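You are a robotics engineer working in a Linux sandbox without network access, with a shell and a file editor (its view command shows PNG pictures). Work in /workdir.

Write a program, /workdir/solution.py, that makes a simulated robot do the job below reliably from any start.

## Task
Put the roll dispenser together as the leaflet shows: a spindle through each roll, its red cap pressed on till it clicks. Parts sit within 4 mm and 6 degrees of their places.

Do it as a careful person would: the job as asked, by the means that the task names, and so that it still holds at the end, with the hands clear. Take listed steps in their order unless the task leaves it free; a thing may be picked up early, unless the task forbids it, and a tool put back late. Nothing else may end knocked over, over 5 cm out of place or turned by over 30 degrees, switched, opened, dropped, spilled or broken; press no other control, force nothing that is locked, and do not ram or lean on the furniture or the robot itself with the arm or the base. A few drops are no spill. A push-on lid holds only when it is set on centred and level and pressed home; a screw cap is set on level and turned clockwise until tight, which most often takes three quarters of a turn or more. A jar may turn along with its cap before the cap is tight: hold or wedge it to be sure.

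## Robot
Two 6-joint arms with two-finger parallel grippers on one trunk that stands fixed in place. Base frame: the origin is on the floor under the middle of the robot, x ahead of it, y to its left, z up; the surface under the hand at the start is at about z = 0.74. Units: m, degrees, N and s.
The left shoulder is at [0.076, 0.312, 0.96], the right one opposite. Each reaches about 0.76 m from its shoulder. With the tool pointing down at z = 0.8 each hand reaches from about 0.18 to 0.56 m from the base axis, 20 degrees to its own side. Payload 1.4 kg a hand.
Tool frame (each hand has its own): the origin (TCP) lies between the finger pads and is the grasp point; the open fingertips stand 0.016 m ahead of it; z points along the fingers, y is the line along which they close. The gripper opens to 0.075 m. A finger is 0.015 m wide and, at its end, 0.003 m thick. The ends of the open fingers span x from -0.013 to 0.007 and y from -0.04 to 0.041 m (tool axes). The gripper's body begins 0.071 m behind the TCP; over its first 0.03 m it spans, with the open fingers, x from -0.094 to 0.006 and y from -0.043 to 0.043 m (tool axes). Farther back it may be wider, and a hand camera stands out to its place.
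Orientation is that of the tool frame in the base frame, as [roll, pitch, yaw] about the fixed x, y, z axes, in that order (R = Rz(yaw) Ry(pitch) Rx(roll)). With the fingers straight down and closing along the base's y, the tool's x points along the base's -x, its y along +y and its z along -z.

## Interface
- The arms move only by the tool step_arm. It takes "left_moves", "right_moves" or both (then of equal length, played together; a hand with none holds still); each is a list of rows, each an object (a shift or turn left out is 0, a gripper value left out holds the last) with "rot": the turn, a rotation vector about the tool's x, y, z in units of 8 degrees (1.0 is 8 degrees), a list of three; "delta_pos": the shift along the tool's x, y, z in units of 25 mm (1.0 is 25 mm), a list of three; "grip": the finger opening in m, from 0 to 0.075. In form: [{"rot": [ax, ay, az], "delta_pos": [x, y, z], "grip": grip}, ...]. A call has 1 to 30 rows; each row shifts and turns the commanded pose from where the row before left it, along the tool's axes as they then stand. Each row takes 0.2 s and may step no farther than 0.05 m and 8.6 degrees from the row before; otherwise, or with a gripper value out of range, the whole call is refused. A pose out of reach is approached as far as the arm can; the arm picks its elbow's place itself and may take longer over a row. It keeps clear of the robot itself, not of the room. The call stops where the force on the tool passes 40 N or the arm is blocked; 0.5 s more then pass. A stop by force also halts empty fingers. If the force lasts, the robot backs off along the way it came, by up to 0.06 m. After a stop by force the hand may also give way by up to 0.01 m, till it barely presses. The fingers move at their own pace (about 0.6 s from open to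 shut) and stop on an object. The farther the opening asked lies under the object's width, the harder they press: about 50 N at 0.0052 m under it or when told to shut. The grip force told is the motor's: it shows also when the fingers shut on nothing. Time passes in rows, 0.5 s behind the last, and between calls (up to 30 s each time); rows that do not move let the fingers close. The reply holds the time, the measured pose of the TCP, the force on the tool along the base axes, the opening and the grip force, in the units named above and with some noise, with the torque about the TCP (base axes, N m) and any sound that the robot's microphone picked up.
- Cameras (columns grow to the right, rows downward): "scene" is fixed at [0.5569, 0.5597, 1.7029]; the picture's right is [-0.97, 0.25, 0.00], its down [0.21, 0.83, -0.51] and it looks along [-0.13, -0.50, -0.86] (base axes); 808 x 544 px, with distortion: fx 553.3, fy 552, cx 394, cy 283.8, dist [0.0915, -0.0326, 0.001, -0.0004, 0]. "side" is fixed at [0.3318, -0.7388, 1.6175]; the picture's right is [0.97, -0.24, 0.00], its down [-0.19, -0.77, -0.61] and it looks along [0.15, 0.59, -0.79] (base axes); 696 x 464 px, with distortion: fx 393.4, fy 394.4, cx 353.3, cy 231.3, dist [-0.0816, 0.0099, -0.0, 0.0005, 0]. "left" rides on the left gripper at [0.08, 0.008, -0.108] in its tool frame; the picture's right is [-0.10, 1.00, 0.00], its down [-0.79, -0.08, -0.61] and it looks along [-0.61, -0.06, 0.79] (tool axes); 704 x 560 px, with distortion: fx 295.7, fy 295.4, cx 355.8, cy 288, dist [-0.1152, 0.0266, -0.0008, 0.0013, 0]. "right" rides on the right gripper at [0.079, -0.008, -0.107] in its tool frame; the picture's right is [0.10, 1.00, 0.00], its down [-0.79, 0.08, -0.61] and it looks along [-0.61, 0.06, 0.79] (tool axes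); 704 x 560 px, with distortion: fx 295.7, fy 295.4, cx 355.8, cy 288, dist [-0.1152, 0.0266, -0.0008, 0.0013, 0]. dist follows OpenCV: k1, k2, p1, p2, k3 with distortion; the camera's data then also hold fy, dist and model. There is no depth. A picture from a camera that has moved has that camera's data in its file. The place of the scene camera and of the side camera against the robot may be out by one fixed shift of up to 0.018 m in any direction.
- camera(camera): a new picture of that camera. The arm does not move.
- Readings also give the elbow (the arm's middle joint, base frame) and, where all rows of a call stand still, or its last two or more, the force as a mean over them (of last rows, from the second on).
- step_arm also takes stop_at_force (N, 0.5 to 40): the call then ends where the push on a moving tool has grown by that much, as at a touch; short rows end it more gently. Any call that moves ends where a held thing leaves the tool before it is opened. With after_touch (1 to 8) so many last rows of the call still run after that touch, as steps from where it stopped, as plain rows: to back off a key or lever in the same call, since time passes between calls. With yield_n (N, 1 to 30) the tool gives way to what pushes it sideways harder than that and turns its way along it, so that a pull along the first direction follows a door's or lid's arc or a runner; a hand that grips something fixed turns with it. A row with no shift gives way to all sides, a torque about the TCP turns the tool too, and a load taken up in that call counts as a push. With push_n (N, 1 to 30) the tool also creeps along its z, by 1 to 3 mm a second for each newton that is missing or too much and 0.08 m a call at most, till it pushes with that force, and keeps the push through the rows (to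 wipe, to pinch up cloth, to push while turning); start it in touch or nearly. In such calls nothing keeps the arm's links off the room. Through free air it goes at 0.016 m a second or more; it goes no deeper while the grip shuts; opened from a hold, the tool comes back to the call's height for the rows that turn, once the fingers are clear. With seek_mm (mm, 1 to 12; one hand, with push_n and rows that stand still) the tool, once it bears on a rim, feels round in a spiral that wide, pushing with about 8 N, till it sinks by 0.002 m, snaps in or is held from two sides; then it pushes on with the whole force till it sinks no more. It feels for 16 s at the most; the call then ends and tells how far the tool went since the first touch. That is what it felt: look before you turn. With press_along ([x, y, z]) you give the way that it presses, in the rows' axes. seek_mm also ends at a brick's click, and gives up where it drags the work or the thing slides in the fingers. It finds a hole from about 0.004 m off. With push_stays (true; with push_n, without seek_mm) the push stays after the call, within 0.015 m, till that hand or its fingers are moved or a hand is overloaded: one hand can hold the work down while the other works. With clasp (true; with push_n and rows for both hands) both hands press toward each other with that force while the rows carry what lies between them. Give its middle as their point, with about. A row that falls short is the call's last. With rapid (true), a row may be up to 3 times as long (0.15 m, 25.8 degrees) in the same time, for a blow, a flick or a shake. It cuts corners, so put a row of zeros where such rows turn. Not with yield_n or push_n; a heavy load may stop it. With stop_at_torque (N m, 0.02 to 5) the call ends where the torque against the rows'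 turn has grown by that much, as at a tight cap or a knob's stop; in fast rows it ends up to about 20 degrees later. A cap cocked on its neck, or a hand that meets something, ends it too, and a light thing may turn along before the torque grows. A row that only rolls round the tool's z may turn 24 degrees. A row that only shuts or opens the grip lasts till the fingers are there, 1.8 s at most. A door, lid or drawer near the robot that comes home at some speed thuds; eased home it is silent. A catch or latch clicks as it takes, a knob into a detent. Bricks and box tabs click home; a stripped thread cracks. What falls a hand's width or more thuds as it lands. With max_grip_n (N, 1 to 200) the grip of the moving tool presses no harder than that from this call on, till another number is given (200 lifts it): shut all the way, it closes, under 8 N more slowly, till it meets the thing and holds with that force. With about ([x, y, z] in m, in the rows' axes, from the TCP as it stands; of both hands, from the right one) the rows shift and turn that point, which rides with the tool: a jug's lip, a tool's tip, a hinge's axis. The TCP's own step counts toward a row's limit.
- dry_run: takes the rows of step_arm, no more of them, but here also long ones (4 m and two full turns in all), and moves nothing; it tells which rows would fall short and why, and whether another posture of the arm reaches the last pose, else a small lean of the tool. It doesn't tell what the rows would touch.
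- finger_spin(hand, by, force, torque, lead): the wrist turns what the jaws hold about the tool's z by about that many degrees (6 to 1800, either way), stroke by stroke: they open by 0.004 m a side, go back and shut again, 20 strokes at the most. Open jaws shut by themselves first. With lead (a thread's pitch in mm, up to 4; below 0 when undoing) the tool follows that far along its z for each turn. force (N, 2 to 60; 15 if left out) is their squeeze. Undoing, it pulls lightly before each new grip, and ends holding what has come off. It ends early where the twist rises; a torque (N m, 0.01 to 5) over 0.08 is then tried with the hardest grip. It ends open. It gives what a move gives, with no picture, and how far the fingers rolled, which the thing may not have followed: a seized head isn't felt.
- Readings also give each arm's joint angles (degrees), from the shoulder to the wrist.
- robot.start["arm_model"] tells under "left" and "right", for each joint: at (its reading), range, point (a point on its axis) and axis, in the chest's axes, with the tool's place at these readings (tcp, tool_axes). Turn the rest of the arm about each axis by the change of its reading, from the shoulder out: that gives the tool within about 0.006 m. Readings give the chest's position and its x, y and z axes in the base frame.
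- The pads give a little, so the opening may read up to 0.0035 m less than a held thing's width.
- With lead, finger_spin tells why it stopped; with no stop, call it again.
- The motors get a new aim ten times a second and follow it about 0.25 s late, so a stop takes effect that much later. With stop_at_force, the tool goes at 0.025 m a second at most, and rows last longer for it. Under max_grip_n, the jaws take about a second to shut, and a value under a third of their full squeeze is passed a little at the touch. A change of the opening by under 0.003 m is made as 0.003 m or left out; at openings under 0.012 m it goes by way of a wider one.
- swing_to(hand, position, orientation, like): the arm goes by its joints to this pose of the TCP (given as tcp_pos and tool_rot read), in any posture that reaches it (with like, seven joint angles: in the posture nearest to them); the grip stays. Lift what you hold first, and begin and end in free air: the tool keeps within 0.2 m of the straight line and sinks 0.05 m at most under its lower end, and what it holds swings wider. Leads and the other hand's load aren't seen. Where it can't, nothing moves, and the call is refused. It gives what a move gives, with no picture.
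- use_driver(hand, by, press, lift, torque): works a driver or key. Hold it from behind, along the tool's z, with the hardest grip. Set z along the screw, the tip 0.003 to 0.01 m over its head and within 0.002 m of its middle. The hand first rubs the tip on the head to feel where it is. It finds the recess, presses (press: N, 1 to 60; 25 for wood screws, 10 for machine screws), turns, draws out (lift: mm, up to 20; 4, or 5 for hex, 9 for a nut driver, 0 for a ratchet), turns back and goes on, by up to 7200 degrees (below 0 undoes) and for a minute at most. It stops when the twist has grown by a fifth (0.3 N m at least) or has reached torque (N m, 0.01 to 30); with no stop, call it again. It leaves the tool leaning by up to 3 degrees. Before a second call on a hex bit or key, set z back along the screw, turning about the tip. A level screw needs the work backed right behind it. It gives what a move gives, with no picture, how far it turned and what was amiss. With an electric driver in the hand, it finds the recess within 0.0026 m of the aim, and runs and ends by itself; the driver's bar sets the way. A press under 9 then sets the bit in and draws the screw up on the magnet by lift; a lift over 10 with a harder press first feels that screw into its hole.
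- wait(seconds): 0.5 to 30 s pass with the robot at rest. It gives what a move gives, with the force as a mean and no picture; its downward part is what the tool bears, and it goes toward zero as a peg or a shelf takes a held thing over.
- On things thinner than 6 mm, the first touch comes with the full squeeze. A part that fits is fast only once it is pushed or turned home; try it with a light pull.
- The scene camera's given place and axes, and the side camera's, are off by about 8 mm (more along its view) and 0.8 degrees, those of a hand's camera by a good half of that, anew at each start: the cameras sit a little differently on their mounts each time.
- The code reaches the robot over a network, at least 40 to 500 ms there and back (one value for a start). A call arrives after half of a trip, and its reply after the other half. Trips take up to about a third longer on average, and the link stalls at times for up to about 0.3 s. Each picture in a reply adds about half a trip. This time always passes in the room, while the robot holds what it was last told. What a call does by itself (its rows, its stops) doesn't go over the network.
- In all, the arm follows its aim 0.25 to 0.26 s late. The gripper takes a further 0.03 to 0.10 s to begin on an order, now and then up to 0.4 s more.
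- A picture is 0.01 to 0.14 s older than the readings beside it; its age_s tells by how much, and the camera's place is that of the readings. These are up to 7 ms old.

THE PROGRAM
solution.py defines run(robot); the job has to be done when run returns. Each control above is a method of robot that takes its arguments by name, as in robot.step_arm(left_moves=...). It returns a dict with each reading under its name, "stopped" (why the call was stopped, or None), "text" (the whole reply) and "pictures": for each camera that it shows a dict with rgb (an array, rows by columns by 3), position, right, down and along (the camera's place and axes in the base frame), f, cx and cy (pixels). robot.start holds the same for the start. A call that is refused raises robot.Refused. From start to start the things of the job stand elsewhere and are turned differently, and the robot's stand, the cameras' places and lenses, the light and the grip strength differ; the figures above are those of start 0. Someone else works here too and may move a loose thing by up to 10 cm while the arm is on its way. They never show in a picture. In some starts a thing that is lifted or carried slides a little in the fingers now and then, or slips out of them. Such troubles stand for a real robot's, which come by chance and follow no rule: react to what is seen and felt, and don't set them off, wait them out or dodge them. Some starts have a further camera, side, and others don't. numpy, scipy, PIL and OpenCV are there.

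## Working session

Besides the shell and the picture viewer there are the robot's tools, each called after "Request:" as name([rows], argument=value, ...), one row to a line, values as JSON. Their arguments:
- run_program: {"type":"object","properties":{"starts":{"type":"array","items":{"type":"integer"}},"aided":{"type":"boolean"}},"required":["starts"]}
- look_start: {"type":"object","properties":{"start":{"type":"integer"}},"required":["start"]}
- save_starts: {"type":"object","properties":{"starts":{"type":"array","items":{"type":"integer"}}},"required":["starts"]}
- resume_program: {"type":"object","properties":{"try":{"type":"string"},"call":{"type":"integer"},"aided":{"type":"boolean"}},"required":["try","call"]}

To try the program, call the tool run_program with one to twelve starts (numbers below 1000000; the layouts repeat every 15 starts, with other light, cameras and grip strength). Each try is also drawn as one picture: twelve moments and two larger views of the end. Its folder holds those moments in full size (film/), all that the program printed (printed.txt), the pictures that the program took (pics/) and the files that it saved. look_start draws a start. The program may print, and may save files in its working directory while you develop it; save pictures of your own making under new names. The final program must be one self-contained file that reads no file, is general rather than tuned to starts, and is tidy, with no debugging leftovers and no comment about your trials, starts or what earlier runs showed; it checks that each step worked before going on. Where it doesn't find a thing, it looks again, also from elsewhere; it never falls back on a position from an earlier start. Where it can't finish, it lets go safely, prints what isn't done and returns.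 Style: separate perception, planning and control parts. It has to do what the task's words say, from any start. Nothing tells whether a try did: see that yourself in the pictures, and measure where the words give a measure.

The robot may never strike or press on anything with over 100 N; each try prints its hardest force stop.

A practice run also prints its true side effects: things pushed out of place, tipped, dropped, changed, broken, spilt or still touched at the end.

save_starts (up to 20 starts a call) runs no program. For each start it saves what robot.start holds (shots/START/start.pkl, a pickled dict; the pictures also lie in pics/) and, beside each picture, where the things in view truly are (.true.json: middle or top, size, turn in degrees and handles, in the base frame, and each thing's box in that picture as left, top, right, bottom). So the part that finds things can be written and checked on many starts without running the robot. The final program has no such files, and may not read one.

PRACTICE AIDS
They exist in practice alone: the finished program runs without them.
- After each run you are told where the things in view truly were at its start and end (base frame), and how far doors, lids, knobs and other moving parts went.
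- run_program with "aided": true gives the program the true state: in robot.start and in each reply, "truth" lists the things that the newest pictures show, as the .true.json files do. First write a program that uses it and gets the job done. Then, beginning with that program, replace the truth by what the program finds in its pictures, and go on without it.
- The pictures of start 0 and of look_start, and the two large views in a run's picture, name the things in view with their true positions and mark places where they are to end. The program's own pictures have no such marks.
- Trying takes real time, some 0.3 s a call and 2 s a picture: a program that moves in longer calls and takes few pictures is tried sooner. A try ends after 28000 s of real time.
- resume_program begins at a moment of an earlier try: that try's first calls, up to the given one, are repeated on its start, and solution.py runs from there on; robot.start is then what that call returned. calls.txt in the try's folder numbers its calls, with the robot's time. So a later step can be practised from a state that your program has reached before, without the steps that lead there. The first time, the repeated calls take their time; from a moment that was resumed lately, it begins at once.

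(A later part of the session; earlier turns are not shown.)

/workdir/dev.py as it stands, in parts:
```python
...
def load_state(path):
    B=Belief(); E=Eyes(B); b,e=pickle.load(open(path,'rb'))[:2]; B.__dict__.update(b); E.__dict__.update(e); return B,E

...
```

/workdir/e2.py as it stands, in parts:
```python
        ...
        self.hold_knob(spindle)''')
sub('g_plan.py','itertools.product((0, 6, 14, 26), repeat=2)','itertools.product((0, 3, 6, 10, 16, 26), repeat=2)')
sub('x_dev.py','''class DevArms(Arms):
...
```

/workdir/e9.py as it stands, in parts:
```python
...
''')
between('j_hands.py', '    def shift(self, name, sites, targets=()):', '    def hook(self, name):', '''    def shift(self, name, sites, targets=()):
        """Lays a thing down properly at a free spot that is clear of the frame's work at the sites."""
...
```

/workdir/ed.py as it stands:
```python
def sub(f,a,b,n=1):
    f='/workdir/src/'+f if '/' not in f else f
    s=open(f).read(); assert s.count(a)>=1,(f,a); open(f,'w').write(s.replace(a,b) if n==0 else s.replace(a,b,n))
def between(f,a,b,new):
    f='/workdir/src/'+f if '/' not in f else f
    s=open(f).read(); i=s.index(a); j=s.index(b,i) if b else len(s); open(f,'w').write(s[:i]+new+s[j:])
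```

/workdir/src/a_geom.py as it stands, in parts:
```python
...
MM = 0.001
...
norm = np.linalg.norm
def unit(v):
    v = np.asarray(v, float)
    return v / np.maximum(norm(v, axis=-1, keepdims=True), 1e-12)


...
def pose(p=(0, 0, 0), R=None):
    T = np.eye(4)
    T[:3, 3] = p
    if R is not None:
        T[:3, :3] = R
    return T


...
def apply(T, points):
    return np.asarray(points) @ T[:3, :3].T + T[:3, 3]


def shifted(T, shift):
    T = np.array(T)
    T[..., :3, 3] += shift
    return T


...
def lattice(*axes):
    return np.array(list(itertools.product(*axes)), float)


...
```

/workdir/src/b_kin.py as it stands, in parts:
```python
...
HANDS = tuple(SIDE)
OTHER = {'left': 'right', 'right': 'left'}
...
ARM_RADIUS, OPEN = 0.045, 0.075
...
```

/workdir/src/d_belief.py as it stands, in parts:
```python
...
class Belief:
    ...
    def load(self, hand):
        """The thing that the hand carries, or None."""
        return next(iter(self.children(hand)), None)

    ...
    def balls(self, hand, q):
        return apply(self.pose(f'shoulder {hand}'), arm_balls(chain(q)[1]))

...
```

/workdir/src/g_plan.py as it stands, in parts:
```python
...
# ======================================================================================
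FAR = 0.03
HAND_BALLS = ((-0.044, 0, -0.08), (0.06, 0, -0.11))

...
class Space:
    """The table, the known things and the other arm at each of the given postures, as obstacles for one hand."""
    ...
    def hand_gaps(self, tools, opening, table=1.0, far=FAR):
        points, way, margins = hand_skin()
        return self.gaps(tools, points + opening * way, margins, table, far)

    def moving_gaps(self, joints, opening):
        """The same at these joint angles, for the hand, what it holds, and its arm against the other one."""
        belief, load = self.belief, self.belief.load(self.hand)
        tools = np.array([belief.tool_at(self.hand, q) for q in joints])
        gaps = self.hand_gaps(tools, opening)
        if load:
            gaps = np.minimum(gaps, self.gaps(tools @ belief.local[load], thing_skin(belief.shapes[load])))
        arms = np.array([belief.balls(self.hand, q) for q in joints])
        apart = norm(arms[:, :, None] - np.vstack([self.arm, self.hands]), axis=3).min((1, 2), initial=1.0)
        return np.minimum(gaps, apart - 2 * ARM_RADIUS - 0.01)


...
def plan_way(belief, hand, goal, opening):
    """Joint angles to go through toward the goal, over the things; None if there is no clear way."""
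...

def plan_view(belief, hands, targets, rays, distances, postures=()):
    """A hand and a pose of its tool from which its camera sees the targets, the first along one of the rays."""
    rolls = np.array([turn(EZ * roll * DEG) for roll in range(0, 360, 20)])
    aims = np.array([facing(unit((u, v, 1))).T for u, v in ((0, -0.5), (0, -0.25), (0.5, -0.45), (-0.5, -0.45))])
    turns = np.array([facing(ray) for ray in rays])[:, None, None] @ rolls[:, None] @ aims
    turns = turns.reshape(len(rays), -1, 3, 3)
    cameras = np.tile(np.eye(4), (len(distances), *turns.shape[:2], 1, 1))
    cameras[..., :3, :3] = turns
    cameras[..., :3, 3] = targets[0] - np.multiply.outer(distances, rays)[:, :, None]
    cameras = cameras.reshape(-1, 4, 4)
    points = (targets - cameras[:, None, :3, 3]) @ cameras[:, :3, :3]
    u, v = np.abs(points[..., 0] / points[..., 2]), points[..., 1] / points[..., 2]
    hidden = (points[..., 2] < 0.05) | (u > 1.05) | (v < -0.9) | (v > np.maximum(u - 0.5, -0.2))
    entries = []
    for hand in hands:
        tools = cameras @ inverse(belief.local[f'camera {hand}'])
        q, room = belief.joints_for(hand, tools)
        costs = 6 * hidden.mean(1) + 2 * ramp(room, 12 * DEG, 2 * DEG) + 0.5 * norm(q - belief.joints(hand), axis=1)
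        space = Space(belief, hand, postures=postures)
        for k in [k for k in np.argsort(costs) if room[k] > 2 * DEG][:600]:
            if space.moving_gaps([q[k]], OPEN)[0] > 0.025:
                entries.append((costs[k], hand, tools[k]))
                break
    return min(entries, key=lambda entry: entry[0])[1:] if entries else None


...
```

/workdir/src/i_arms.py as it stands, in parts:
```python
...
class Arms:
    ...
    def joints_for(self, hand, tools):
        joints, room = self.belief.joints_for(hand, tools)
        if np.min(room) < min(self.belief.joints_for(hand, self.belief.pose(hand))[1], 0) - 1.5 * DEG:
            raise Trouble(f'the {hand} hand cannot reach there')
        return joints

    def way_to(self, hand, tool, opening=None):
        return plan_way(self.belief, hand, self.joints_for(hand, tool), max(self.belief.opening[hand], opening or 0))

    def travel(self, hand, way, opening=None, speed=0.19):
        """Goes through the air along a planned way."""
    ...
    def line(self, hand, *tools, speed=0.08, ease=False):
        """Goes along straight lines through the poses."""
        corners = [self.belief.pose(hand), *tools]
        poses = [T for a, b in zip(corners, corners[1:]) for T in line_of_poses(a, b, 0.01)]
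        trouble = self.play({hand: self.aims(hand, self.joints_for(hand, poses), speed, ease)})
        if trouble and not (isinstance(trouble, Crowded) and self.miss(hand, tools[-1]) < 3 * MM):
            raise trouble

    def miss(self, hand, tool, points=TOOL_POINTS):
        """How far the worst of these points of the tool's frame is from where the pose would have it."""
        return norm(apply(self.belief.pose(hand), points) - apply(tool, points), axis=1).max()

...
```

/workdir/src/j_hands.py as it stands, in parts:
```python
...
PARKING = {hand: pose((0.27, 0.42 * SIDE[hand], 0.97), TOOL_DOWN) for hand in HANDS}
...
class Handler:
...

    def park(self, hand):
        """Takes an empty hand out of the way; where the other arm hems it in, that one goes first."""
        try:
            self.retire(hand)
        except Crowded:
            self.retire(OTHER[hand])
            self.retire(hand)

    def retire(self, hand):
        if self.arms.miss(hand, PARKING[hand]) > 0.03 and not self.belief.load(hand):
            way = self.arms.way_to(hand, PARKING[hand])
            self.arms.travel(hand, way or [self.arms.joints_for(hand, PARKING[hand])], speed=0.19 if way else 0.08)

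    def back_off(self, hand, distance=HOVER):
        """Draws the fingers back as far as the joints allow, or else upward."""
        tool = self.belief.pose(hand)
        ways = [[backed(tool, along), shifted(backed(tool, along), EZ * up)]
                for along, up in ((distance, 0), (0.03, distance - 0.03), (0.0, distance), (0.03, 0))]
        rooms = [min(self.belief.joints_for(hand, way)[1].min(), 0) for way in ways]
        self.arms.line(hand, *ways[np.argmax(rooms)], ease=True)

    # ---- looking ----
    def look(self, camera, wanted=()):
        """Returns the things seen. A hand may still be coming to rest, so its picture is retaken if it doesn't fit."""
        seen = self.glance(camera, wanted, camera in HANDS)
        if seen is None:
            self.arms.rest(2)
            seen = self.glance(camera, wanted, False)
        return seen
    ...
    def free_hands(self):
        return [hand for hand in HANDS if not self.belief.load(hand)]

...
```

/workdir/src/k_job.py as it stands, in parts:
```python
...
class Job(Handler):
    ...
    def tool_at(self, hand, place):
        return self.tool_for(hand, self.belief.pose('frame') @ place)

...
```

```bash
cd /workdir; cp -r src old/src_r; cat ed.py; python3 - <<'E'
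from ed import *
sub('g_plan.py','''        arms = np.array([belief.balls(self.hand, q) for q in joints])
        apart = norm(arms[:, :, None] - np.vstack([self.arm, self.hands]), axis=3).min((1, 2), initial=1.0)
        return np.minimum(gaps, apart - 2 * ARM_RADIUS - 0.01)
''','''        return np.minimum(gaps, self.arm_gaps(joints))

    def arm_gaps(self, joints):
        """How far the arm and its hand stay from the other ones, beyond what the robot keeps by itself."""
        belief, hand = self.belief, self.hand
        own = np.array([[*belief.balls(hand, q), *apply(belief.tool_at(hand, q), HAND_BALLS)] for q in joints])
        apart = norm(own[:, :, None] - np.vstack([self.arm, self.hands]), axis=3).min((1, 2), initial=1.0)
        return apart - ARMS_APART
''')
sub('g_plan.py','''FAR = 0.03
''','''FAR, ARMS_APART = 0.03, 0.11
''')
sub('g_plan.py','''def plan_view(belief,''','''def plan_parting(belief, hand):
    """Poses a short straight way off that take a hand clear of the other arm, the best first."""
    space = Space(belief, hand, postures=[belief.joints(OTHER[hand])])
    ways = [unit(way) for way in lattice((-1, 0, 1), (-1, 0, 1), (0, 1)) if way.any()]
    tools = np.array([shifted(belief.pose(hand), way * 0.06) for way in ways])
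    joints, room = belief.joints_for(hand, tools)
    gains = space.arm_gaps(joints) - space.arm_gaps([belief.joints(hand)])
    good = (room > 0) & (gains > 0.02) & (space.hand_gaps(tools, belief.opening[hand]) > 0.015)
    return tools[good][np.argsort(-gains[good])]


def plan_view(belief,''')
between('j_hands.py','    def park(self, hand):','    def back_off(','''    def park(self, hand):
        """Takes an empty hand out of the way; where the other arm hems it in, that one goes first."""
        try:
            if self.retire(hand):
                return
        except Crowded:
            self.part_hands()
        self.retire(OTHER[hand])
        if not self.retire(hand):
            self.arms.travel(hand, [self.arms.joints_for(hand, PARKING[hand])], speed=0.08)

    def retire(self, hand):
        """Returns whether the hand had no need to go to its parking place, or a clear way there."""
        if self.arms.miss(hand, PARKING[hand]) < 0.03 or self.belief.load(hand):
            return True
        way = self.arms.way_to(hand, PARKING[hand])
        if way:
            self.arms.travel(hand, way)
        return bool(way)

    def part_hands(self):
        for hand in self.free_hands():
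            for tool in plan_parting(self.belief, hand)[:3]:
                with contextlib.suppress(Crowded):
                    self.arms.line(hand, tool)
                    break

''')
E
head -30 src/a_geom.py; python3 - <<'E'
import pickle, numpy as np
rows=pickle.load(open('/workdir/v/met.pkl','rb'))
A=[(min(r[3:]),r[0],r[1],r[3:]) for r in rows if r[0]!='040_start183']
A.sort()
for a in A[:25]: print(a[1],a[2],np.round(np.array(a[3])*1000))
E
```

```text
def sub(f,a,b,n=1):
    f='/workdir/src/'+f if '/' not in f else f
    s=open(f).read(); assert s.count(a)>=1,(f,a); open(f,'w').write(s.replace(a,b) if n==0 else s.replace(a,b,n))
def between(f,a,b,new):
    f='/workdir/src/'+f if '/' not in f else f
    s=open(f).read(); i=s.index(a); j=s.index(b,i) if b else len(s); open(f,'w').write(s[:i]+new+s[j:])
"""Assembles the roll dispenser: three rolls, three spindles, three caps and the guide bar.

The parts of this file: geometry, kinematics, shapes, perception, planning, control, the job.
Lengths are in metres and angles in radians; poses are 4 x 4 matrices in the base frame.
"""
import functools
import itertools
from collections import Counter, namedtuple

import cv2
import numpy as np
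from scipy.spatial import ConvexHull, cKDTree
from scipy.spatial.transform import Rotation

# ======================================================================================
# Geometry
# ======================================================================================
MM = 0.001
DEG = np.pi / 180
EX, EY, EZ = np.eye(3)
TABLE = 0.74
norm = np.linalg.norm


def unit(v):
    v = np.asarray(v, float)
    return v / np.maximum(norm(v, axis=-1, keepdims=True), 1e-12)


def turn(vector):
035_start147 236 [191. 192. 123.]
035_start147 129 [200. 177. 135.]
036_start153 181 [201. 193. 137.]
039_start172 170 [220. 193. 143.]
040_start184 260 [259. 143. 200.]
040_start184 259 [259. 144. 201.]
040_start184 261 [262. 145. 164.]
039_start172 127 [225. 199. 145.]
040_start184 258 [263. 146. 205.]
039_start176 243 [306. 204. 146.]
039_start173 265 [148. 155. 218.]
040_start184 257 [265. 148. 210.]
039_start173 267 [148. 161. 225.]
039_start173 266 [149. 161. 224.]
039_start169 138 [178. 149. 230.]
039_start169 137 [178. 150. 231.]
035_start149 225 [166. 150. 205.]
035_start149 224 [166. 150. 207.]
039_start173 264 [150. 159. 215.]
035_start149 223 [170. 152. 213.]
040_start184 256 [269. 152. 220.]
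035_start147 234 [175. 186. 152.]
035_start147 235 [175. 187. 153.]
039_start169 136 [182. 153. 234.]
035_start149 222 [173. 153. 219.]
```

```bash
cd /workdir; python3 - <<'E'
from ed import *
sub('a_geom.py','import functools\n','import contextlib\nimport functools\n')
E
cat > t103.py <<'E'
from dev import *
B,E=load_state('runs/040_start183/step197.pkl')
for h in HANDS:
    t=time.time(); T=plan_parting(B,h); print(h,len(T),(T[:4,:3,3]-B.pose(h)[:3,3])/MM,time.time()-t)
    print(plan_way(B,h,B.joints_for(h,PARKING[h])[0],B.opening[h]))
B,E=load_state('runs/040_start183/step187.pkl')
for h in HANDS:
    print(h,plan_way(B,h,B.joints_for(h,PARKING[h])[0],B.opening[h]))
E
python3 t103.py; grep -v '^  ' runs/040_start171/trace.txt | cut -c1-230 | awk '$1+0>=215 && $1+0<=310 || /====|TROUBLE/' | head -70
```

```text
left 6 [[-42.43  42.43   0.  ]
 [-60.     0.     0.  ]
 [-34.64  34.64  34.64]
 [  0.    60.     0.  ]] 0.1336963176727295
[array([ 0.43,  0.06,  1.82,  1.27,  0.01, -0.43])]
right 5 [[ 42.43 -42.43   0.  ]
 [ 60.     0.     0.  ]
 [ 34.64 -34.64  34.64]
 [  0.   -60.     0.  ]] 0.017677783966064453
[array([-0.44,  0.03,  1.84,  1.28,  0.  ,  0.44])]
left [array([-0.98,  0.37,  1.39,  1.47,  0.18, -1.13]), array([ 0.43,  0.06,  1.82,  1.27,  0.01, -0.43])]
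right [array([ 0.4 ,  0.61,  1.56,  0.84,  0.45, -1.9 ]), array([-0.44, -0.3 ,  1.9 ,  1.53,  0.  ,  0.44]), array([-0.44,  0.03,  1.84,  1.28,  0.  ,  0.44])]
==== place_frame() after call 18 t35
==== place_frame() after call 18 t35
==== place_frame() after call 31 t64
==== seat_roll(0,) after call 43 t84
==== seat_roll(1,) after call 59 t108
==== seat_roll(2,) after call 79 t139
==== adjust('green roll', 0) after call 96 t160
==== fit_spindle() after call 105 t170
==== adjust('brown roll', 2) after call 135 t209
==== fit_spindle() after call 148 t227
==== adjust('green roll', 0) after call 213 t310
216 LOOK left by confirm 0.8s frame:25,1,1/-1 green:25,0,0/-1 white:25,0,0/-1 brown:24,2,0/-1
224 LOOK left by confirm 0.8s frame:25,1,1/-1 green:24,1,-1/-1 white:25,1,0/-1 brown:24,2,0/-1 s2:25,0,0/0
==== fit_spindle() after call 224 t327
226 LOOK right by confirm 0.7s frame:24,1,1/-1 rest:20,-1,0/0 bar:19,-4,0/-1 s2:24,0,0/0 s3:20,-4,1/0 c3:30,2,0/1
233 LOOK left by line_up 1.0s frame:23,2,1/-1 rest:20,-2,0/0 green:23,1,0/-1 white:23,1,0/-1 brown:23,2,0/-1 bar:19,-4,0/0 s2:23,1,0/0 s3:22,-2,-2/-6
238 LOOK left by line_up 0.6s frame:23,2,1/-1 rest:20,-2,0/-1 green:23,0,0/-1 white:24,1,0/-1 brown:23,2,0/-1 s1:23,1,2/-1 s2:23,0,1/0 s3:21,1,1/1
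257 RETAKE right 0.7s
259 LOOK right by confirm 0.8s frame:24,2,1/-1 green:23,1,0/-1 white:25,-3,0/-1 brown:23,3,0/-1 s1:23,1,2/-1 s2:23,0,1/0 s3:30,-11,4/-2 c2:27,4,0/0 c3:30,2,0/1
==== adjust('spindle 3', 1) after call 259 t376
262 LOOK right by confirm 0.8s frame:25,2,1/-1 rest:19,-2,0/0 white:26,-2,0/-1 brown:24,2,0/-1 s1:24,1,1/-1 s2:25,-1,0/0 s3:33,-16,6/-1 c2:27,3,0/0 c3:29,2,0/1
TROUBLE Trouble('the right hand did not get hold of the spindle 3') ['attempt', 'method', 'adjust', 'take', 'close_in']
271 LOOK scene by take_stock 0.7s frame:24,2,0/-1 rest:19,-2,0/0 green:24,1,-1/-1 white:25,1,-1/-1 brown:24,3,0/-1 bar:19,-5,0/0 s1:23,2,1/-1 s2:24,0,0/0 c1:28,4,0/0 c2:27,4,0/0 c3:29,2,0/1
272 LOOK side by take_stock 0.6s frame:24,2,0/-1 rest:20,-2,0/0 green:24,1,-1/-1 white:25,1,0/-1 brown:24,3,0/-1 bar:19,-5,0/0 s1:23,2,1/-1 s2:24,1,0/0 s3:35,-25,9/-1 c2:27,4,0/0 c3:29,2,0/1
==== adjust('white roll', 1) after call 272 t397
274 LOOK left by confirm 0.8s frame:24,2,0/-1 green:24,1,-1/-1 white:25,1,-1/-1 brown:24,2,0/-1
282 LOOK left by confirm 0.9s frame:24,2,1/-1 green:24,0,0/-1 white:24,1,-1/-1 brown:24,2,0/-1
==== adjust('spindle 3', 1) after call 282 t410
285 LOOK right by confirm 0.8s frame:24,2,1/-1 rest:20,-2,0/-1 green:23,0,0/-1 white:23,1,-1/-1 brown:23,2,0/-1 s1:23,2,1/-1 s2:23,0,0/0 s3:35,-25,9/-2 c1:28,4,0/0 c2:27,4,0/0
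TROUBLE Trouble('the right hand did not get hold of the spindle 3') ['attempt', 'method', 'adjust', 'refit_spindle', 'take', 'close_in']
296 LOOK scene by take_stock 0.6s frame:24,2,1/-1 rest:20,-2,0/-1 green:24,1,0/-1 white:24,2,0/-1 brown:23,2,0/-1 bar:19,-5,0/0 s1:23,2,1/-1 s2:24,0,0/0 c1:28,5,0/0 c2:27,4,0/0 c3:29,2,0/1
297 LOOK side by take_stock 0.6s frame:24,2,1/-1 rest:20,-2,0/-1 green:24,1,0/-1 white:24,1,0/-1 brown:23,2,0/-1 bar:19,-5,0/0 s1:23,2,1/-1 s2:24,1,0/0 s3:35,-26,10/-2 c2:27,4,0/0 c3:29,2,0/1
==== adjust('spindle 3', 1) after call 297 t431
299 LOOK right by confirm 0.8s frame:24,2,1/-1 rest:20,-2,0/-1 green:23,1,0/-1 white:24,1,0/-1 brown:23,2,0/-1 s1:23,2,1/-1 s2:24,0,0/0 s3:35,-26,10/-2 c1:28,5,0/0 c2:27,4,0/0
TROUBLE Trouble('the right hand did not get hold of the spindle 3') ['attempt', 'method', 'adjust', 'refit_spindle', 'take', 'close_in']
309 LOOK scene by take_stock 0.7s frame:24,2,1/-1 rest:20,-2,0/-1 green:24,1,0/-1 white:24,1,0/-1 brown:23,2,0/-1 bar:19,-5,0/-1 s1:23,2,1/-1 s2:24,0,0/0 c1:28,5,0/0 c2:27,4,0/0 c3:29,2,0/1
310 LOOK side by take_stock 0.6s frame:24,2,1/-1 rest:20,-2,0/-1 green:24,1,0/-1 white:24,1,0/-1 brown:23,2,0/-1 bar:19,-5,0/0 s1:23,2,1/-1 s2:24,1,0/0 s3:35,-27,10/-2 c2:27,4,0/0 c3:29,2,0/1
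==== fit_cap() after call 310 t449
==== fit_cap() after call 343 t491
TROUBLE Trouble('the spindle 3 does not stand out far enough for its cap') ['attempt', 'method', 'fit_cap', 'hold_knob']
==== fit_cap() after call 366 t526
TROUBLE Trouble('the spindle 3 does not stand out far enough for its cap') ['attempt', 'method', 'fit_cap', 'hold_knob']
==== fit_cap() after call 404 t588
TROUBLE Trouble('the spindle 3 does not stand out far enough for its cap') ['attempt', 'method', 'fit_cap', 'hold_knob']
==== fit_cap() after call 425 t625
TROUBLE Trouble('the spindle 3 does not stand out far enough for its cap') ['attempt', 'method', 'fit_cap', 'hold_knob']
==== fit_cap() after call 446 t662
TROUBLE Trouble('the spindle 3 does not stand out far enough for its cap') ['attempt', 'method', 'fit_cap', 'hold_knob']
==== fit_cap() after call 467 t698
==== fit_cap() after call 504 t746
TROUBLE Trouble('the spindle 3 does not stand out far enough for its cap') ['attempt', 'method', 'fit_cap', 'hold_knob']
==== fit_cap() after call 541 t800
TROUBLE Trouble('the spindle 3 does not stand out far enough for its cap') ['attempt', 'method', 'fit_cap', 'hold_knob']
```

```bash
cd /workdir; cat src/f_eyes.py
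```

```text
# ======================================================================================
# Perception: finding and following the things
# ======================================================================================
# Things that look like no other, and so can show where a camera stands.
LANDMARKS = ('frame', *ROLLS, 'bar')
# Parts of these larger things can be taken for the thing, so they have to be found first.
MISTAKABLE = {'white roll': ['frame'], 'bar': ['frame', 'rest'], **dict.fromkeys(SPINDLES, ['frame', 'rest', 'bar'])}
SEARCH_YAWS = {'leaflet': range(-140, -39, 2), **dict.fromkeys(('rest', *SPINDLES), range(0, 360, 4)),
               **dict.fromkeys(('frame', 'bar', *ROLLS), range(0, 180, 4)), **dict.fromkeys(CAPS, range(0, 180, 10))}
ENDS, ON_SIDE = ((-0.1, 0, 0), (0.1, 0, 0)), spun(EX * np.pi / 2)
# What a picture shows: the things seen, those that should have been, which of those on the table
# lie where they were expected and which don't, and the belief that follows from it.
Findings = namedtuple('Findings', 'seen amiss unmoved moved outcome')


def is_grazed(camera, points):
    """Whether a camera sees the table at these points too flatly to tell what lies there."""
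    return norm(points[..., :2] - camera[:2, 3], axis=-1) > 4 * (camera[2, 3] - TABLE)


class Sweep:
    """Searches the whole table, as one picture shows it, for a shape's colours."""
    STEP = 0.004
    XS, YS = np.arange(0.0, 1.1, STEP), np.arange(-1.1, 1.1, STEP)
    GRID = np.stack(np.meshgrid(XS, YS, [0.0], indexing='ij'), -1).reshape(-1, 3)

    def __init__(self, view, camera):
        self.view, self.to_camera, self.pixels = view, inverse(camera), {}
        blue = (self.layer(TABLE, BLUE) > 0).reshape(len(self.XS), -1).astype(np.uint8)
        top = self.GRID[cv2.morphologyEx(blue, cv2.MORPH_OPEN, np.ones((7, 7), np.uint8)).ravel() > 0, :2]
        self.low, self.high = (top.min(0), top.max(0)) if len(top) else (np.zeros(2), np.ones(2))
        low, high = np.maximum(self.low - 0.1, (0.12, -0.95)), np.minimum(self.high + 0.1, (0.9, 0.95))
        inside = ((self.GRID[:, :2] > low) & (self.GRID[:, :2] < high)).all(1)
        self.spots = np.flatnonzero(inside & ~is_grazed(camera, self.GRID))

    def layer(self, height, colour):
        """A plan of the colour at this height: 0.5 where it shows, -0.5 where not, 0 where hidden."""
        height = TABLE + round((height - TABLE) / 0.006) * 0.006
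        if height not in self.pixels:
            self.pixels[height] = self.view.index(self.view.project(apply(self.to_camera, self.GRID + EZ * height)))
        return ((self.view.colours[colour] - 0.5) * self.view.open)[self.pixels[height]]

    def offsets(self, points, yaw):
        cells = np.round(points @ turn(EZ * yaw).T / self.STEP).astype(int)
        return cells[:, 0] * len(self.YS) + cells[:, 1]

    @staticmethod
    def mean(layer, spots, offsets):
        return layer.take(spots + offsets[:, None], mode='clip').mean(0)

    def candidates(self, shape, lie, yaws, count):
        patches = [(apply(lie, points), colour) for points, colour in shape.patches]
        layers = [self.layer(points[:, 2].mean(), colour) for points, colour in patches]
        corners = apply(lie, np.vstack(shape.corners))
        low, high, main = corners.min(0) - 0.007, corners.max(0) + 0.007, patches[0][1]
        shares = lattice(*[np.linspace(0, 1, 7)] * 2, [0])
        ring = low + shares[(shares[:, :2] % 1 == 0).any(1)] * (high - low)
        around = np.minimum(self.layer(TABLE, main), self.layer(min(high[2] - 0.007, TABLE + 0.05), main))
        size = (high - low)[:2]
        stride = 2 if size.min() > 0.05 else 1
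        spots = self.spots[(self.spots % len(self.YS) % stride == 0) & (self.spots // len(self.YS) % stride == 0)]
        found = []
        for yaw in yaws:
            offsets = [self.offsets(points, yaw) for points, _ in patches]
            left = spots
            for pair in offsets[0][[[1, -2], [2, -1]]]:
                left = left[self.mean(layers[0], left, pair) > 0.1]
            inside = np.mean([self.mean(layer, left, o) for layer, o in zip(layers, offsets)], 0)
            score = 2 * inside if patches[-1][1] == BLUE else inside - self.mean(around, left, self.offsets(ring, yaw))
            found += [(score[k], left[k], yaw) for k in np.argsort(-score)[:30] if score[k] > 0.3]
        chosen, apart = [], np.clip(0.4 * size.min(), 0.025, 0.05)
        for _, spot, yaw in sorted(found, reverse=True):
            if len(chosen) < count and all(norm(self.GRID[spot] - p) > apart for p, _ in chosen):
                chosen.append((self.GRID[spot], yaw))
        return [flat_pose(*p, yaw) @ lie for p, yaw in chosen]


class Hunt:
    """Searches round a point for a long thing that may lie on others, by the edges that no known thing explains."""
    SHIFTS = lattice(*[np.arange(-0.16, 0.161, 0.005)] * 2, [0])

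    def __init__(self, fitter, camera):
        self.fitter, self.to_camera, view = fitter, inverse(camera), fitter.view
        known = np.zeros_like(view.open)
        for shape, T in fitter.others:
            others = [other for other in fitter.others if other[1] is not T]
            known[view.index(view.project(apply(T, Fitter(view, shape, others).visible(T).point)))] = 1
        self.strange = view.open * (1 - cv2.dilate(known, np.ones((5, 5), np.uint8)))
        slopes = [cv2.Sobel(view.contrast, cv2.CV_32F, 1 - k, k) / 8 for k in (0, 1)]
        angles = np.arange(12) * np.pi / 12
        across = np.array([norm(slopes[0] * np.cos(angle) + slopes[1] * np.sin(angle), axis=2) for angle in angles])
        clear = np.maximum(across - np.roll(across, 6, 0), 0) * self.strange
        widened = [cv2.dilate(layer / (layer + 2), np.ones((3, 3))) for layer in clear]
        self.edges = np.array([cv2.GaussianBlur(layer, (0, 0), 1.5) for layer in widened])

    def candidates(self, lies, count=8):
        view, shifts, found = self.fitter.view, self.SHIFTS[:, None] @ self.to_camera[:3, :3].T, []
        for lie in lies:
            T = self.to_camera @ lie
            edges = self.fitter.shape.outline(inverse(T)[:3, 3])
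            edges = subset(edges, edges.outward.any(1))
            edges = subset(edges, self.fitter.random.permutation(len(edges.point))[:40])
            normals = self.fitter.laid(edges, T)[1]
            pixels = view.project(apply(T, edges.point) + shifts)
            bins = np.round(np.arctan2(normals[:, 1], normals[:, 0]) * 12 / np.pi).astype(int) % 12
            inside, outside = (view.suits(pixels + way * normals, edges.colour) * view.shows(pixels) for way in (-3, 3))
            scores = (self.edges[(bins, *view.index(pixels))] + 0.3 * inside - 0.2 * outside).mean(1)
            for points, colour in self.fitter.shape.patches:
                pixels = view.project(apply(T, points) + shifts)
                scores += 0.2 * (view.suits(pixels, colour) * view.shows(pixels)).mean(1)
            found += [(scores[k], shifted(lie, self.SHIFTS[k])) for k in np.argsort(-scores)[:5]]
        chosen = []
        for _, T in sorted(found, key=lambda entry: -entry[0]):
            apart = [norm(apply(T, ENDS) - apply(other, ENDS), axis=1).max() for other in chosen]
            if len(chosen) < count and min(apart, default=1) > 0.03:
                chosen.append(T)
        return chosen

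    def is_new(self, T):
        """Whether enough edges of the thing at this pose, in the camera's frame, are not those of known things."""
        pixels = self.fitter.view.project(apply(T, self.fitter.visible(T).point))
        return self.strange[self.fitter.view.index(pixels)].mean() > 0.3


class Eyes:
    """Brings each new picture into the belief."""

    def __init__(self, belief):
        self.belief = belief
        self.given_mount, self.table_tone, self.calibrated = {}, {}, set()
        self.absences = dict.fromkeys(THINGS, 0)

    def see(self, name, picture, tool=None, wanted=(), choosy=False):
        """Follows the known things, searches for the others, and returns those that it saw.

        Where things aren't at their places, it returns None if it is choosy, and otherwise tries whether a
        wrong place of the camera explains that. A thing that is wanted or should show, and still isn't seen,
        is searched for, too.
        """
        belief, camera = self.belief, f'camera {name}'
        self.place_camera(name, picture, tool)
        view = View(picture, self.table_tone.get(name))
        self.table_tone[name] = view.table_tone
        if name in HANDS and name not in self.calibrated and not belief.load(name):
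            self.calibrate(name, view)
        self.cover_robot(view, camera)
        before = belief.snapshot()
        findings = self.follow_all(view, camera, wanted)
        if len(findings.moved) >= 2 or self.is_astray(findings) or name in HANDS and findings.amiss:
            belief.restore(before)
            if choosy:
                return None
            self.realign(name, view)
            rival = self.follow_all(view, camera, wanted)
            steady, more = len(rival.unmoved) - len(findings.unmoved), len(rival.seen) - len(findings.seen)
            if self.is_astray(findings) or steady >= 2 or steady >= 0 and more >= 2:
                findings = rival
        if self.is_astray(findings):
            belief.restore(before)
            return set()
        belief.restore(findings.outcome)
        seen, amiss = findings[:2]
        loads = {*ROLLS, 'bar'}.intersection(belief.children(name)) - seen
        for thing in loads | amiss.intersection(SPINDLES, belief.children('frame')):
            if self.follow_slid(thing, view, camera):
                seen.add(thing)
        self.note_absences(view, camera, seen)
        if belief.known() and min(self.doubt(thing, camera) for thing in belief.known()) > 0.015:
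            return seen
        sweep = Sweep(view, belief.pose(camera))
        for thing in THINGS:
            sought = thing not in belief.parent or thing in amiss and belief.parent[thing] in (None, 'rest')
            anyhow = name in HANDS and thing in belief.fallen and thing not in CAPS
            if sought and (self.hunt if anyhow else self.search)(thing, sweep, camera):
                seen.add(thing)
        if name == 'scene':
            belief.table_top = sweep.low, sweep.high
        belief.forget_doubles()
        seen.intersection_update(belief.known())
        for cap in seen.intersection(CAPS, belief.children(None)):
            self.tell_ends(cap, view, camera)
        return seen

    def place_camera(self, name, picture, tool):
        belief, camera = self.belief, f'camera {name}'
        axes = np.c_[picture['right'], picture['down'], picture['along']]
        given = pose(picture['position'], Rotation.from_matrix(axes).as_matrix())
        if name not in HANDS:
            if not belief.knows(camera):
                belief.put(camera, None, given, spread(10, 0.8))
        elif name in self.given_mount:
            belief.set_reading(name, given @ inverse(self.given_mount[name]))
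        else:
            self.given_mount[name] = inverse(tool) @ given
            belief.put(camera, name, self.given_mount[name], spread(4.5, 0.4))

    def calibrate(self, hand, view):
        belief, camera = self.belief, f'camera {hand}'
        sighting = Fitter(view, FingerEdges(belief.opening[hand])).fit(*belief.expected(hand, camera), spread(0.3, 0.3))
        if sighting and sighting.matched > 0.7:
            belief.learn(hand, camera, sighting)
            self.calibrated.add(hand)

    def cover_robot(self, view, camera):
        belief = self.belief
        to_camera = inverse(belief.pose(camera))
        for corners in mount_shape().corners:
            view.cover(apply(to_camera, lattice(*np.linspace(corners.min(0), corners.max(0), 8).T)))
        for hand in HANDS:
            own = camera == f'camera {hand}'
            for corners in belief.gripper(hand).corners[:-1 if own else None]:
                points = np.vstack([corners, (corners[:, None] + corners).reshape(-1, 3) / 2])
                view.cover(apply(to_camera @ belief.pose(hand), points))
            if not own:
                centres = belief.balls(hand, belief.joints(hand))
                balls = apply(to_camera, centres[:, None] + ARM_RADIUS * unit(lattice(*[(-1, 0, 1)] * 3)))
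                for pair in zip(balls, balls[1:]):
                    view.cover(np.vstack(pair))

    def fitter(self, thing, view, camera, shape=None):
        """Given a shape for the thing with all that it bears, that hides nothing of it."""
        belief = self.belief
        to_camera = inverse(belief.pose(camera))
        others = [name for name in belief.known() if name != thing and not (shape and belief.parent[name] == thing)]
        others = [(belief.shapes[name], to_camera @ belief.pose(name)) for name in others]
        return Fitter(view, shape or belief.shapes[thing], others)

    def whole_shape(self, thing):
        """The frame moves with the parts on it; the rest is searched for once, while the spindles lie on it."""
        belief = self.belief
        parts = [(belief.shapes[name], belief.local[name]) for name in belief.children(thing)]
        return rest_shape(True) if thing == 'rest' else Assembly(belief.shapes[thing], parts)

    def doubt(self, thing, camera):
        return np.sqrt(np.trace(self.belief.expected(thing, camera)[1][:3, :3]))

    def follow_all(self, view, camera, wanted):
        belief, seen = self.belief, {}
        things = [thing for thing in belief.known() if self.is_in_view(thing, view, camera)]
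        due = [thing for thing in things
               if thing != 'rest' and (thing in wanted or self.should_show(thing, view, camera))]

        def rank(thing):
            if thing not in LANDMARKS:
                return 1 + (thing in ('leaflet', 'rest'))
            sighting = self.sight(thing, view, camera, False)
            return -sighting.matched ** 2 * sighting.share * (1.5 if thing == 'frame' else 1) if sighting else 0
        things.sort(key=rank)
        for may_have_moved, thing in itertools.product((False, True), things):
            if thing not in seen and belief.knows(thing):
                unmistakable = seen or thing in LANDMARKS or self.doubt(thing, camera) < 0.012
                if unmistakable and self.follow(thing, view, camera, may_have_moved):
                    seen[thing] = may_have_moved
        loose = {thing for thing in (*seen, *due) if belief.parent[thing] is None and thing != 'leaflet'}
        moved = {thing for thing in loose if seen.get(thing, True)}
        return Findings(set(seen), set(due) - set(seen), loose - moved, moved, belief.snapshot())

    def realign(self, name, view):
        """Doubts the camera's place, and finds it roughly by fitting all things as one shape."""
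        belief, camera = self.belief, f'camera {name}'
        if name in HANDS:
            belief.loosen(f'joints {name}', np.eye(6) * (1.2 * DEG) ** 2)
< truncated lines 263-264 >
....6))
        first, *others = [thing for thing in belief.known()
                          if thing not in ('leaflet', 'rest') and belief.parent[thing] not in HANDS]
        parts = [(belief.shapes[thing], belief.relative(thing, first)[0]) for thing in others]
        scene = Assembly(belief.shapes[first], parts)
        sighting = Fitter(view, scene).fit(*belief.expected(first, camera), spread(2, 0.4))
        if sighting and sighting.matched > 0.55:
            belief.learn(first, camera, sighting)

    @staticmethod
    def is_astray(findings):
        """Where most things fail to show, the camera's place is wrong rather than theirs."""
        return len(findings.amiss & {*ROLLS, *CAPS}) > max(1, len(findings.seen & {'frame', *ROLLS, *CAPS}))

    def is_in_view(self, thing, view, camera):
        belief = self.belief
        if belief.parent[thing] in HANDS:
            return thing not in SPINDLES or camera != f'camera {belief.parent[thing]}'
        points = np.vstack([points for points, _ in belief.shapes[thing].patches])
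        return view.shows(view.project(apply(belief.relative(thing, camera)[0], points))).any()

    def sight(self, thing, view, camera, may_have_moved):
        """A believable sighting of a known thing near its place, or None."""
        belief = self.belief
        expected, cov = belief.expected(thing, camera)
        axes = twist_turn((inverse(belief.pose(camera)) @ belief.pose(belief.parent[thing]))[:3, :3])
        shape = self.whole_shape(thing) if may_have_moved and thing == 'frame' else None
        fitter = self.fitter(thing, view, camera, shape)
        sighting = fitter.fit(expected, cov + axes @ belief.play(thing, may_have_moved) @ axes.T, self.floor(thing))
        strict = may_have_moved or belief.parent[thing] not in HANDS and self.doubt(thing, camera) > 0.01
        return sighting if self.believable(sighting, strict) else None

    def follow(self, thing, view, camera, may_have_moved):
        """Returns whether it saw the thing; a poor match at the old place yields to a good one nearby."""
        belief = self.belief
        sighting = self.sight(thing, view, camera, may_have_moved)
        if sighting is None:
            return False
        if not may_have_moved and belief.parent[thing] is None and thing in LANDMARKS and sighting.matched < 0.72:
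            rival = self.sight(thing, view, camera, True)
            if rival and rival.matched > sighting.matched + 0.1 and norm((rival.pose - sighting.pose)[:3, 3]) > 0.004:
                return False
        play = belief.play(thing, may_have_moved)
        belief.loosen(thing, play)
        if belief.surprise(thing, camera, sighting) > 22:
            belief.loosen(thing, -play)
            return False
        before = belief.snapshot()
        belief.learn(thing, camera, sighting)
        if belief.is_in_a_wall(thing):
            belief.restore(before)
            belief.loosen('frame', belief.play('frame', True))
            belief.learn(thing, camera, sighting)
        return True

    def follow_slid(self, thing, view, camera):
        """The same for a long thing that has slid far: it has to fit clearly better there."""
        belief, before = self.belief, self.belief.snapshot()
        fitter = self.fitter(thing, view, camera)
        unslid, close_up = fitter.fit(*belief.expected(thing, camera)), thing in SPINDLES and belief.parent[camera]
        least = max(0.6 if close_up else 0.72, unslid.matched + 0.15 if unslid else 0)
        for T, cov in self.slid_places(thing):
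            belief.put(thing, belief.parent[thing], T, cov)
            sighting = fitter.fit(*belief.expected(thing, camera))
            if self.believable(sighting, not close_up) and sighting.matched > least:
                if thing not in SPINDLES or belief.surprise(thing, camera, sighting) < 40:
                    belief.learn(thing, camera, sighting)
                    return True
        belief.restore(before)
        return False

    def slid_places(self, thing):
        """Poses, with their covariances, of a spindle along its cradle or of a load in the fingers."""
        local = self.belief.local[thing]
        if thing in SPINDLES:
            return [(shifted(local, EX * (x - local[0, 3])), spread((10, 1, 1), 0.5)) for x in np.arange(7) * 0.02]
        down = -self.belief.pose(self.belief.parent[thing])[2, :3] * (1, 0, 1)
        sunk = [shifted(local, down * depth * MM) for depth in (6, 11, 16)]
        slid = [spun(EY * pitch * DEG) @ shifted(local, local[:3, 0] * shift)
                for pitch, shift in itertools.product((0, -14, 14), (-0.06, 0.06, -0.03, 0.03))]
        return ([(T, grip_play(T, (3, 0.5, 3), (1, 3, 1))) for T in sunk]
                + [(T, grip_play(T, (12, 0.5, 6), (1, 6, 1))) for T in slid])

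    @staticmethod
    def believable(sighting, strict):
        if sighting is None or sighting.ends < 0.46:
            return False
        if sighting.coloured < (0.35 if sighting.matched > (0.8 if strict else 0.72) else 0.55):
            return False
        if strict:
            return sighting.matched > 0.64 and sighting.count >= 30 and sighting.share > 0.4
        return sighting.matched > 0.5 and sighting.count >= 20

    @staticmethod
    def floor(thing):
        """The least error of a sighting; the leaflet's sheet is only roughly known."""
        return spread(6, 1.5) if thing == 'leaflet' else spread(0.25, 0.1)

    def should_show(self, thing, view, camera):
        points = apply(self.belief.relative(thing, camera)[0], self.belief.shapes[thing].patches[0][0])
        return self.fitter(thing, view, camera).in_plain_view(points).mean() > 0.7

    def note_absences(self, view, camera, seen):
        """Forgets a thing whose place shows empty; a part on the frame only after several such pictures."""
        belief = self.belief
        for thing in belief.known():
            parent = belief.parent.get(thing)
            if thing in seen:
                self.absences[thing] = 0
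            elif belief.knows(thing) and thing != 'rest' and (parent in (None, 'rest') or parent in seen):
                self.absences[thing] += self.is_gone(thing, view, camera)
                if self.absences[thing] > (2 if parent == 'frame' else 0):
                    self.absences[thing] = 0
                    belief.forget(thing)

    def is_gone(self, thing, view, camera):
        """Whether a thing's place lies in plain view and shows neither its colour nor its edges."""
        belief = self.belief
        fitter, (expected, cov) = self.fitter(thing, view, camera), belief.expected(thing, camera)
        deviation = np.sqrt(np.diag(cov)[:3])
        points, colour = fitter.shape.patches[0]
        points = apply(expected, points)
        plain = fitter.in_plain_view(points)
        if norm(deviation) > 0.02 or plain.mean() < 0.5 or is_grazed(belief.pose(camera), belief.pose(thing)[:3, 3]):
            return False
        shifts = lattice((-2, -1, 0, 1, 2), (-2, -1, 0, 1, 2), [0]) * deviation
        if view.suits(view.project(points[plain] + shifts[:, None]), colour).mean(1).max() > 0.45:
            return False
        sighting = fitter.fit(expected, cov)
        return sighting is not None and sighting.matched < 0.7

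    def places(self, thing, sweep):
        """Groups of poses at which a thing may lie, the likeliest first."""
        belief = self.belief
        if not all(map(belief.knows, MISTAKABLE.get(thing, ()))):
            return
        lies = [stance(thing)]
        if thing in SPINDLES:
            yield from ([T] for T in belief.pose('rest') @ REST_SLOTS if not self.is_taken(thing, T, False))
            lies.append(pose(EZ * TABLE) @ REST_SLOTS[1])
        quarters = (0, 1, 2, 3) if thing in ('frame', *CAPS) else (0, 2) if thing == 'rest' else (0,)
        for k, lie in enumerate(lies):
            places = sweep.candidates(self.whole_shape(thing), lie, np.array(SEARCH_YAWS[thing]) * DEG, 18)
            for place in [place for place in places if not self.is_taken(thing, place, k == 0)][:6]:
                group = [nudged(place, np.r_[0, 0, 0, EZ * quarter * np.pi / 2]) for quarter in quarters]
                if thing in CAPS and thing in belief.fallen:
                    group.append(pose((*place[:2, 3], TABLE + CAP_HALF), UPRIGHT))
                yield group

    def search(self, thing, sweep, camera):
        belief, before = self.belief, self.belief.snapshot()
        fitter = Fitter(sweep.view, self.whole_shape(thing))
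        for group in self.places(thing, sweep):
            found = filter(None, (self.try_place(thing, T, sweep.view, camera) for T in group))
            sighting, T = max(found, key=lambda entry: entry[0].evidence, default=(None, None))
            if sighting and (thing not in ('rest', *SPINDLES) or fitter.shows_knobs(sighting.pose, thing == 'rest')):
                belief.forget(thing)
                belief.put(thing, None, T, lying(60, 30))
                belief.learn(thing, camera, sighting)
                for spindle, slot in zip(SPINDLES, REST_SLOTS) if thing == 'rest' else ():
                    belief.put(spindle, 'rest', slot, spread((2, 0.7, 0.7), 0.3))
                return True
        belief.restore(before)
        return False

    def try_place(self, thing, T, view, camera):
        """A good sighting near a pose on the table, and that pose bettered; or None."""
        belief = self.belief
        for _ in range(2):
            belief.put(thing, None, T, lying(8, 20 if thing in CAPS else 5))
            fitter = self.fitter(thing, view, camera, self.whole_shape(thing))
            sighting = fitter.fit(*self.around(thing, camera), self.floor(thing))
            if sighting is None or sighting.matched < 0.35:
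                return None
            seen = belief.pose(camera) @ sighting.pose
            T = nudged(T, twist_between(T, seen) * (1, 1, 0, 0, 0, 1))
            good = sighting.matched > (0.64 if thing in ('frame', 'rest') else 0.7)
            if self.believable(sighting, True) and good and sighting.matched * sighting.share > 0.42:
                on_table = T[2, 3] < stance(thing)[2, 3] + 0.005
                return None if self.is_taken(thing, seen, on_table) else (sighting, T)
        return None

    def hunt(self, thing, sweep, camera):
        """The same for a long thing that has fallen, and may lie anyhow."""
        belief, before = self.belief, self.belief.snapshot()
        belief.forget(thing)
        hunt, middle = Hunt(self.fitter(thing, sweep.view, camera), belief.pose(camera)), belief.lost_at[thing]
        for cradle in range(3) if thing in ROLLS and belief.knows('frame') else ():
            if not belief.seated(set(ROLLS) - {thing}, cradle):
                belief.put(thing, 'frame', on_axis(cradle), spread((4, 1, 1), 0.5))
                sighting = self.sight(thing, sweep.view, camera, False)
                if self.believable(sighting, True) and sighting.matched > 0.75:
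                    belief.learn(thing, camera, sighting)
                    del belief.fallen[thing]
                    return True
        yaws = np.arange(0, 360 if thing in SPINDLES else 180, 5) * DEG
        lies = flat_pose(*middle[:2], stance(thing)[2, 3] + 0.02, yaws)
        places = hunt.candidates(lies) + sweep.candidates(belief.shapes[thing], stance(thing), yaws, 3)
        places += [T @ ON_SIDE for T in places if thing == 'bar']
        found = [self.try_fallen(thing, T, hunt, camera) for T in places]
        if not any(found):
            belief.restore(before)
            return False
        sighting, T = max(filter(None, found), key=lambda entry: entry[0].evidence)
        belief.put(thing, None, T, 4 * tumbled(T))
        belief.learn(thing, camera, sighting)
        return True

    def try_fallen(self, thing, T, hunt, camera):
        """Betters a fit in wider and narrower tries, while it stays promising."""
        belief, best = self.belief, None
        for least, width in ((0.3, 1), (0.45, 0.4), (0.55, 1), (0.6, 0.4), (0.7, 0.7), (0.7, 0.2)):
            belief.put(thing, None, T, width ** 2 * tumbled(T))
            sighting = hunt.fitter.fit(*self.around(thing, camera))
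            if sighting and (best is None or sighting.evidence > best.evidence):
                best, T = sighting, belief.pose(camera) @ sighting.pose
            if best is None or not least < best.matched < 0.9:
                break
        if not self.believable(best, True) or best.matched < (0.77 if thing in SPINDLES else 0.7):
            return None
        whole = best.matched * best.share > 0.55 and (thing not in SPINDLES or hunt.fitter.shows_knobs(best.pose))
        low = -0.02 < T[2, 3] - stance(thing)[2, 3] < 0.09
        return (best, T) if whole and low and hunt.is_new(best.pose) else None

    def around(self, thing, camera):
        """The pose to fit a candidate from: its place in the picture is known, its tilt and distance less so."""
        expected, cov = self.belief.expected(thing, camera)
        ray = unit(expected[:3, 3])
        across = np.c_[np.eye(3) - np.outer(ray, ray), np.zeros((3, 3))]
        cov = cov - cov @ across.T @ np.linalg.solve(across @ cov @ across.T + np.eye(3) * 0.008 ** 2, across @ cov)
        return expected, cov

    def is_taken(self, thing, T, on_table=True):
        """Whether another thing fills that place or, for a thing that is to lie on the table, the room under it."""
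        belief = self.belief
        points = apply(T, belief.shapes[thing].patches[0][0])
        levels = [points, points * (1, 1, 0) + EZ * (TABLE + 0.004)] if on_table else [points]
        others = [name for name in belief.known()
                  if thing not in (name, belief.parent[name]) and (on_table or name != 'rest')]
        return any((belief.shapes[name].distance(apply(inverse(belief.pose(name)), level)) < 0.006).mean() > 0.4
                   for name in others for level in levels)

    def tell_ends(self, cap, view, camera):
        """The bore is darker than the rim round it; the closed end is even."""
        belief = self.belief
        T = belief.relative(cap, camera)[0]
        slant = -unit(T[:3, 3]) @ T[:3, 0]
        bore_size = abs(slant) * 0.012 * view.focus[0] / T[2, 3]
        ring = np.array([turn(EX * angle) @ EY for angle in np.arange(12) * np.pi / 6])
        middle, rim = (apply(T, EX * np.sign(slant) * CAP_HALF + ring * radius) for radius in (0.002, 0.01))
        if bore_size > 3.5 and self.fitter(cap, view, camera).in_plain_view(middle).all():
            ratio = np.median(view.redness(view.project(middle))) / np.median(view.redness(view.project(rim)))
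            vote = (ramp(ratio, 0.85, 0.72) - 0.7 * ramp(ratio, 0.86, 0.94)) * ramp(bore_size, 3, 8)
            belief.mouth_votes[cap] += vote * np.sign(slant)
            if belief.mouth_votes[cap] < 0:
                belief.mouth_votes[cap] *= -1
                belief.local[cap] = belief.local[cap] @ HALF_TURN
```

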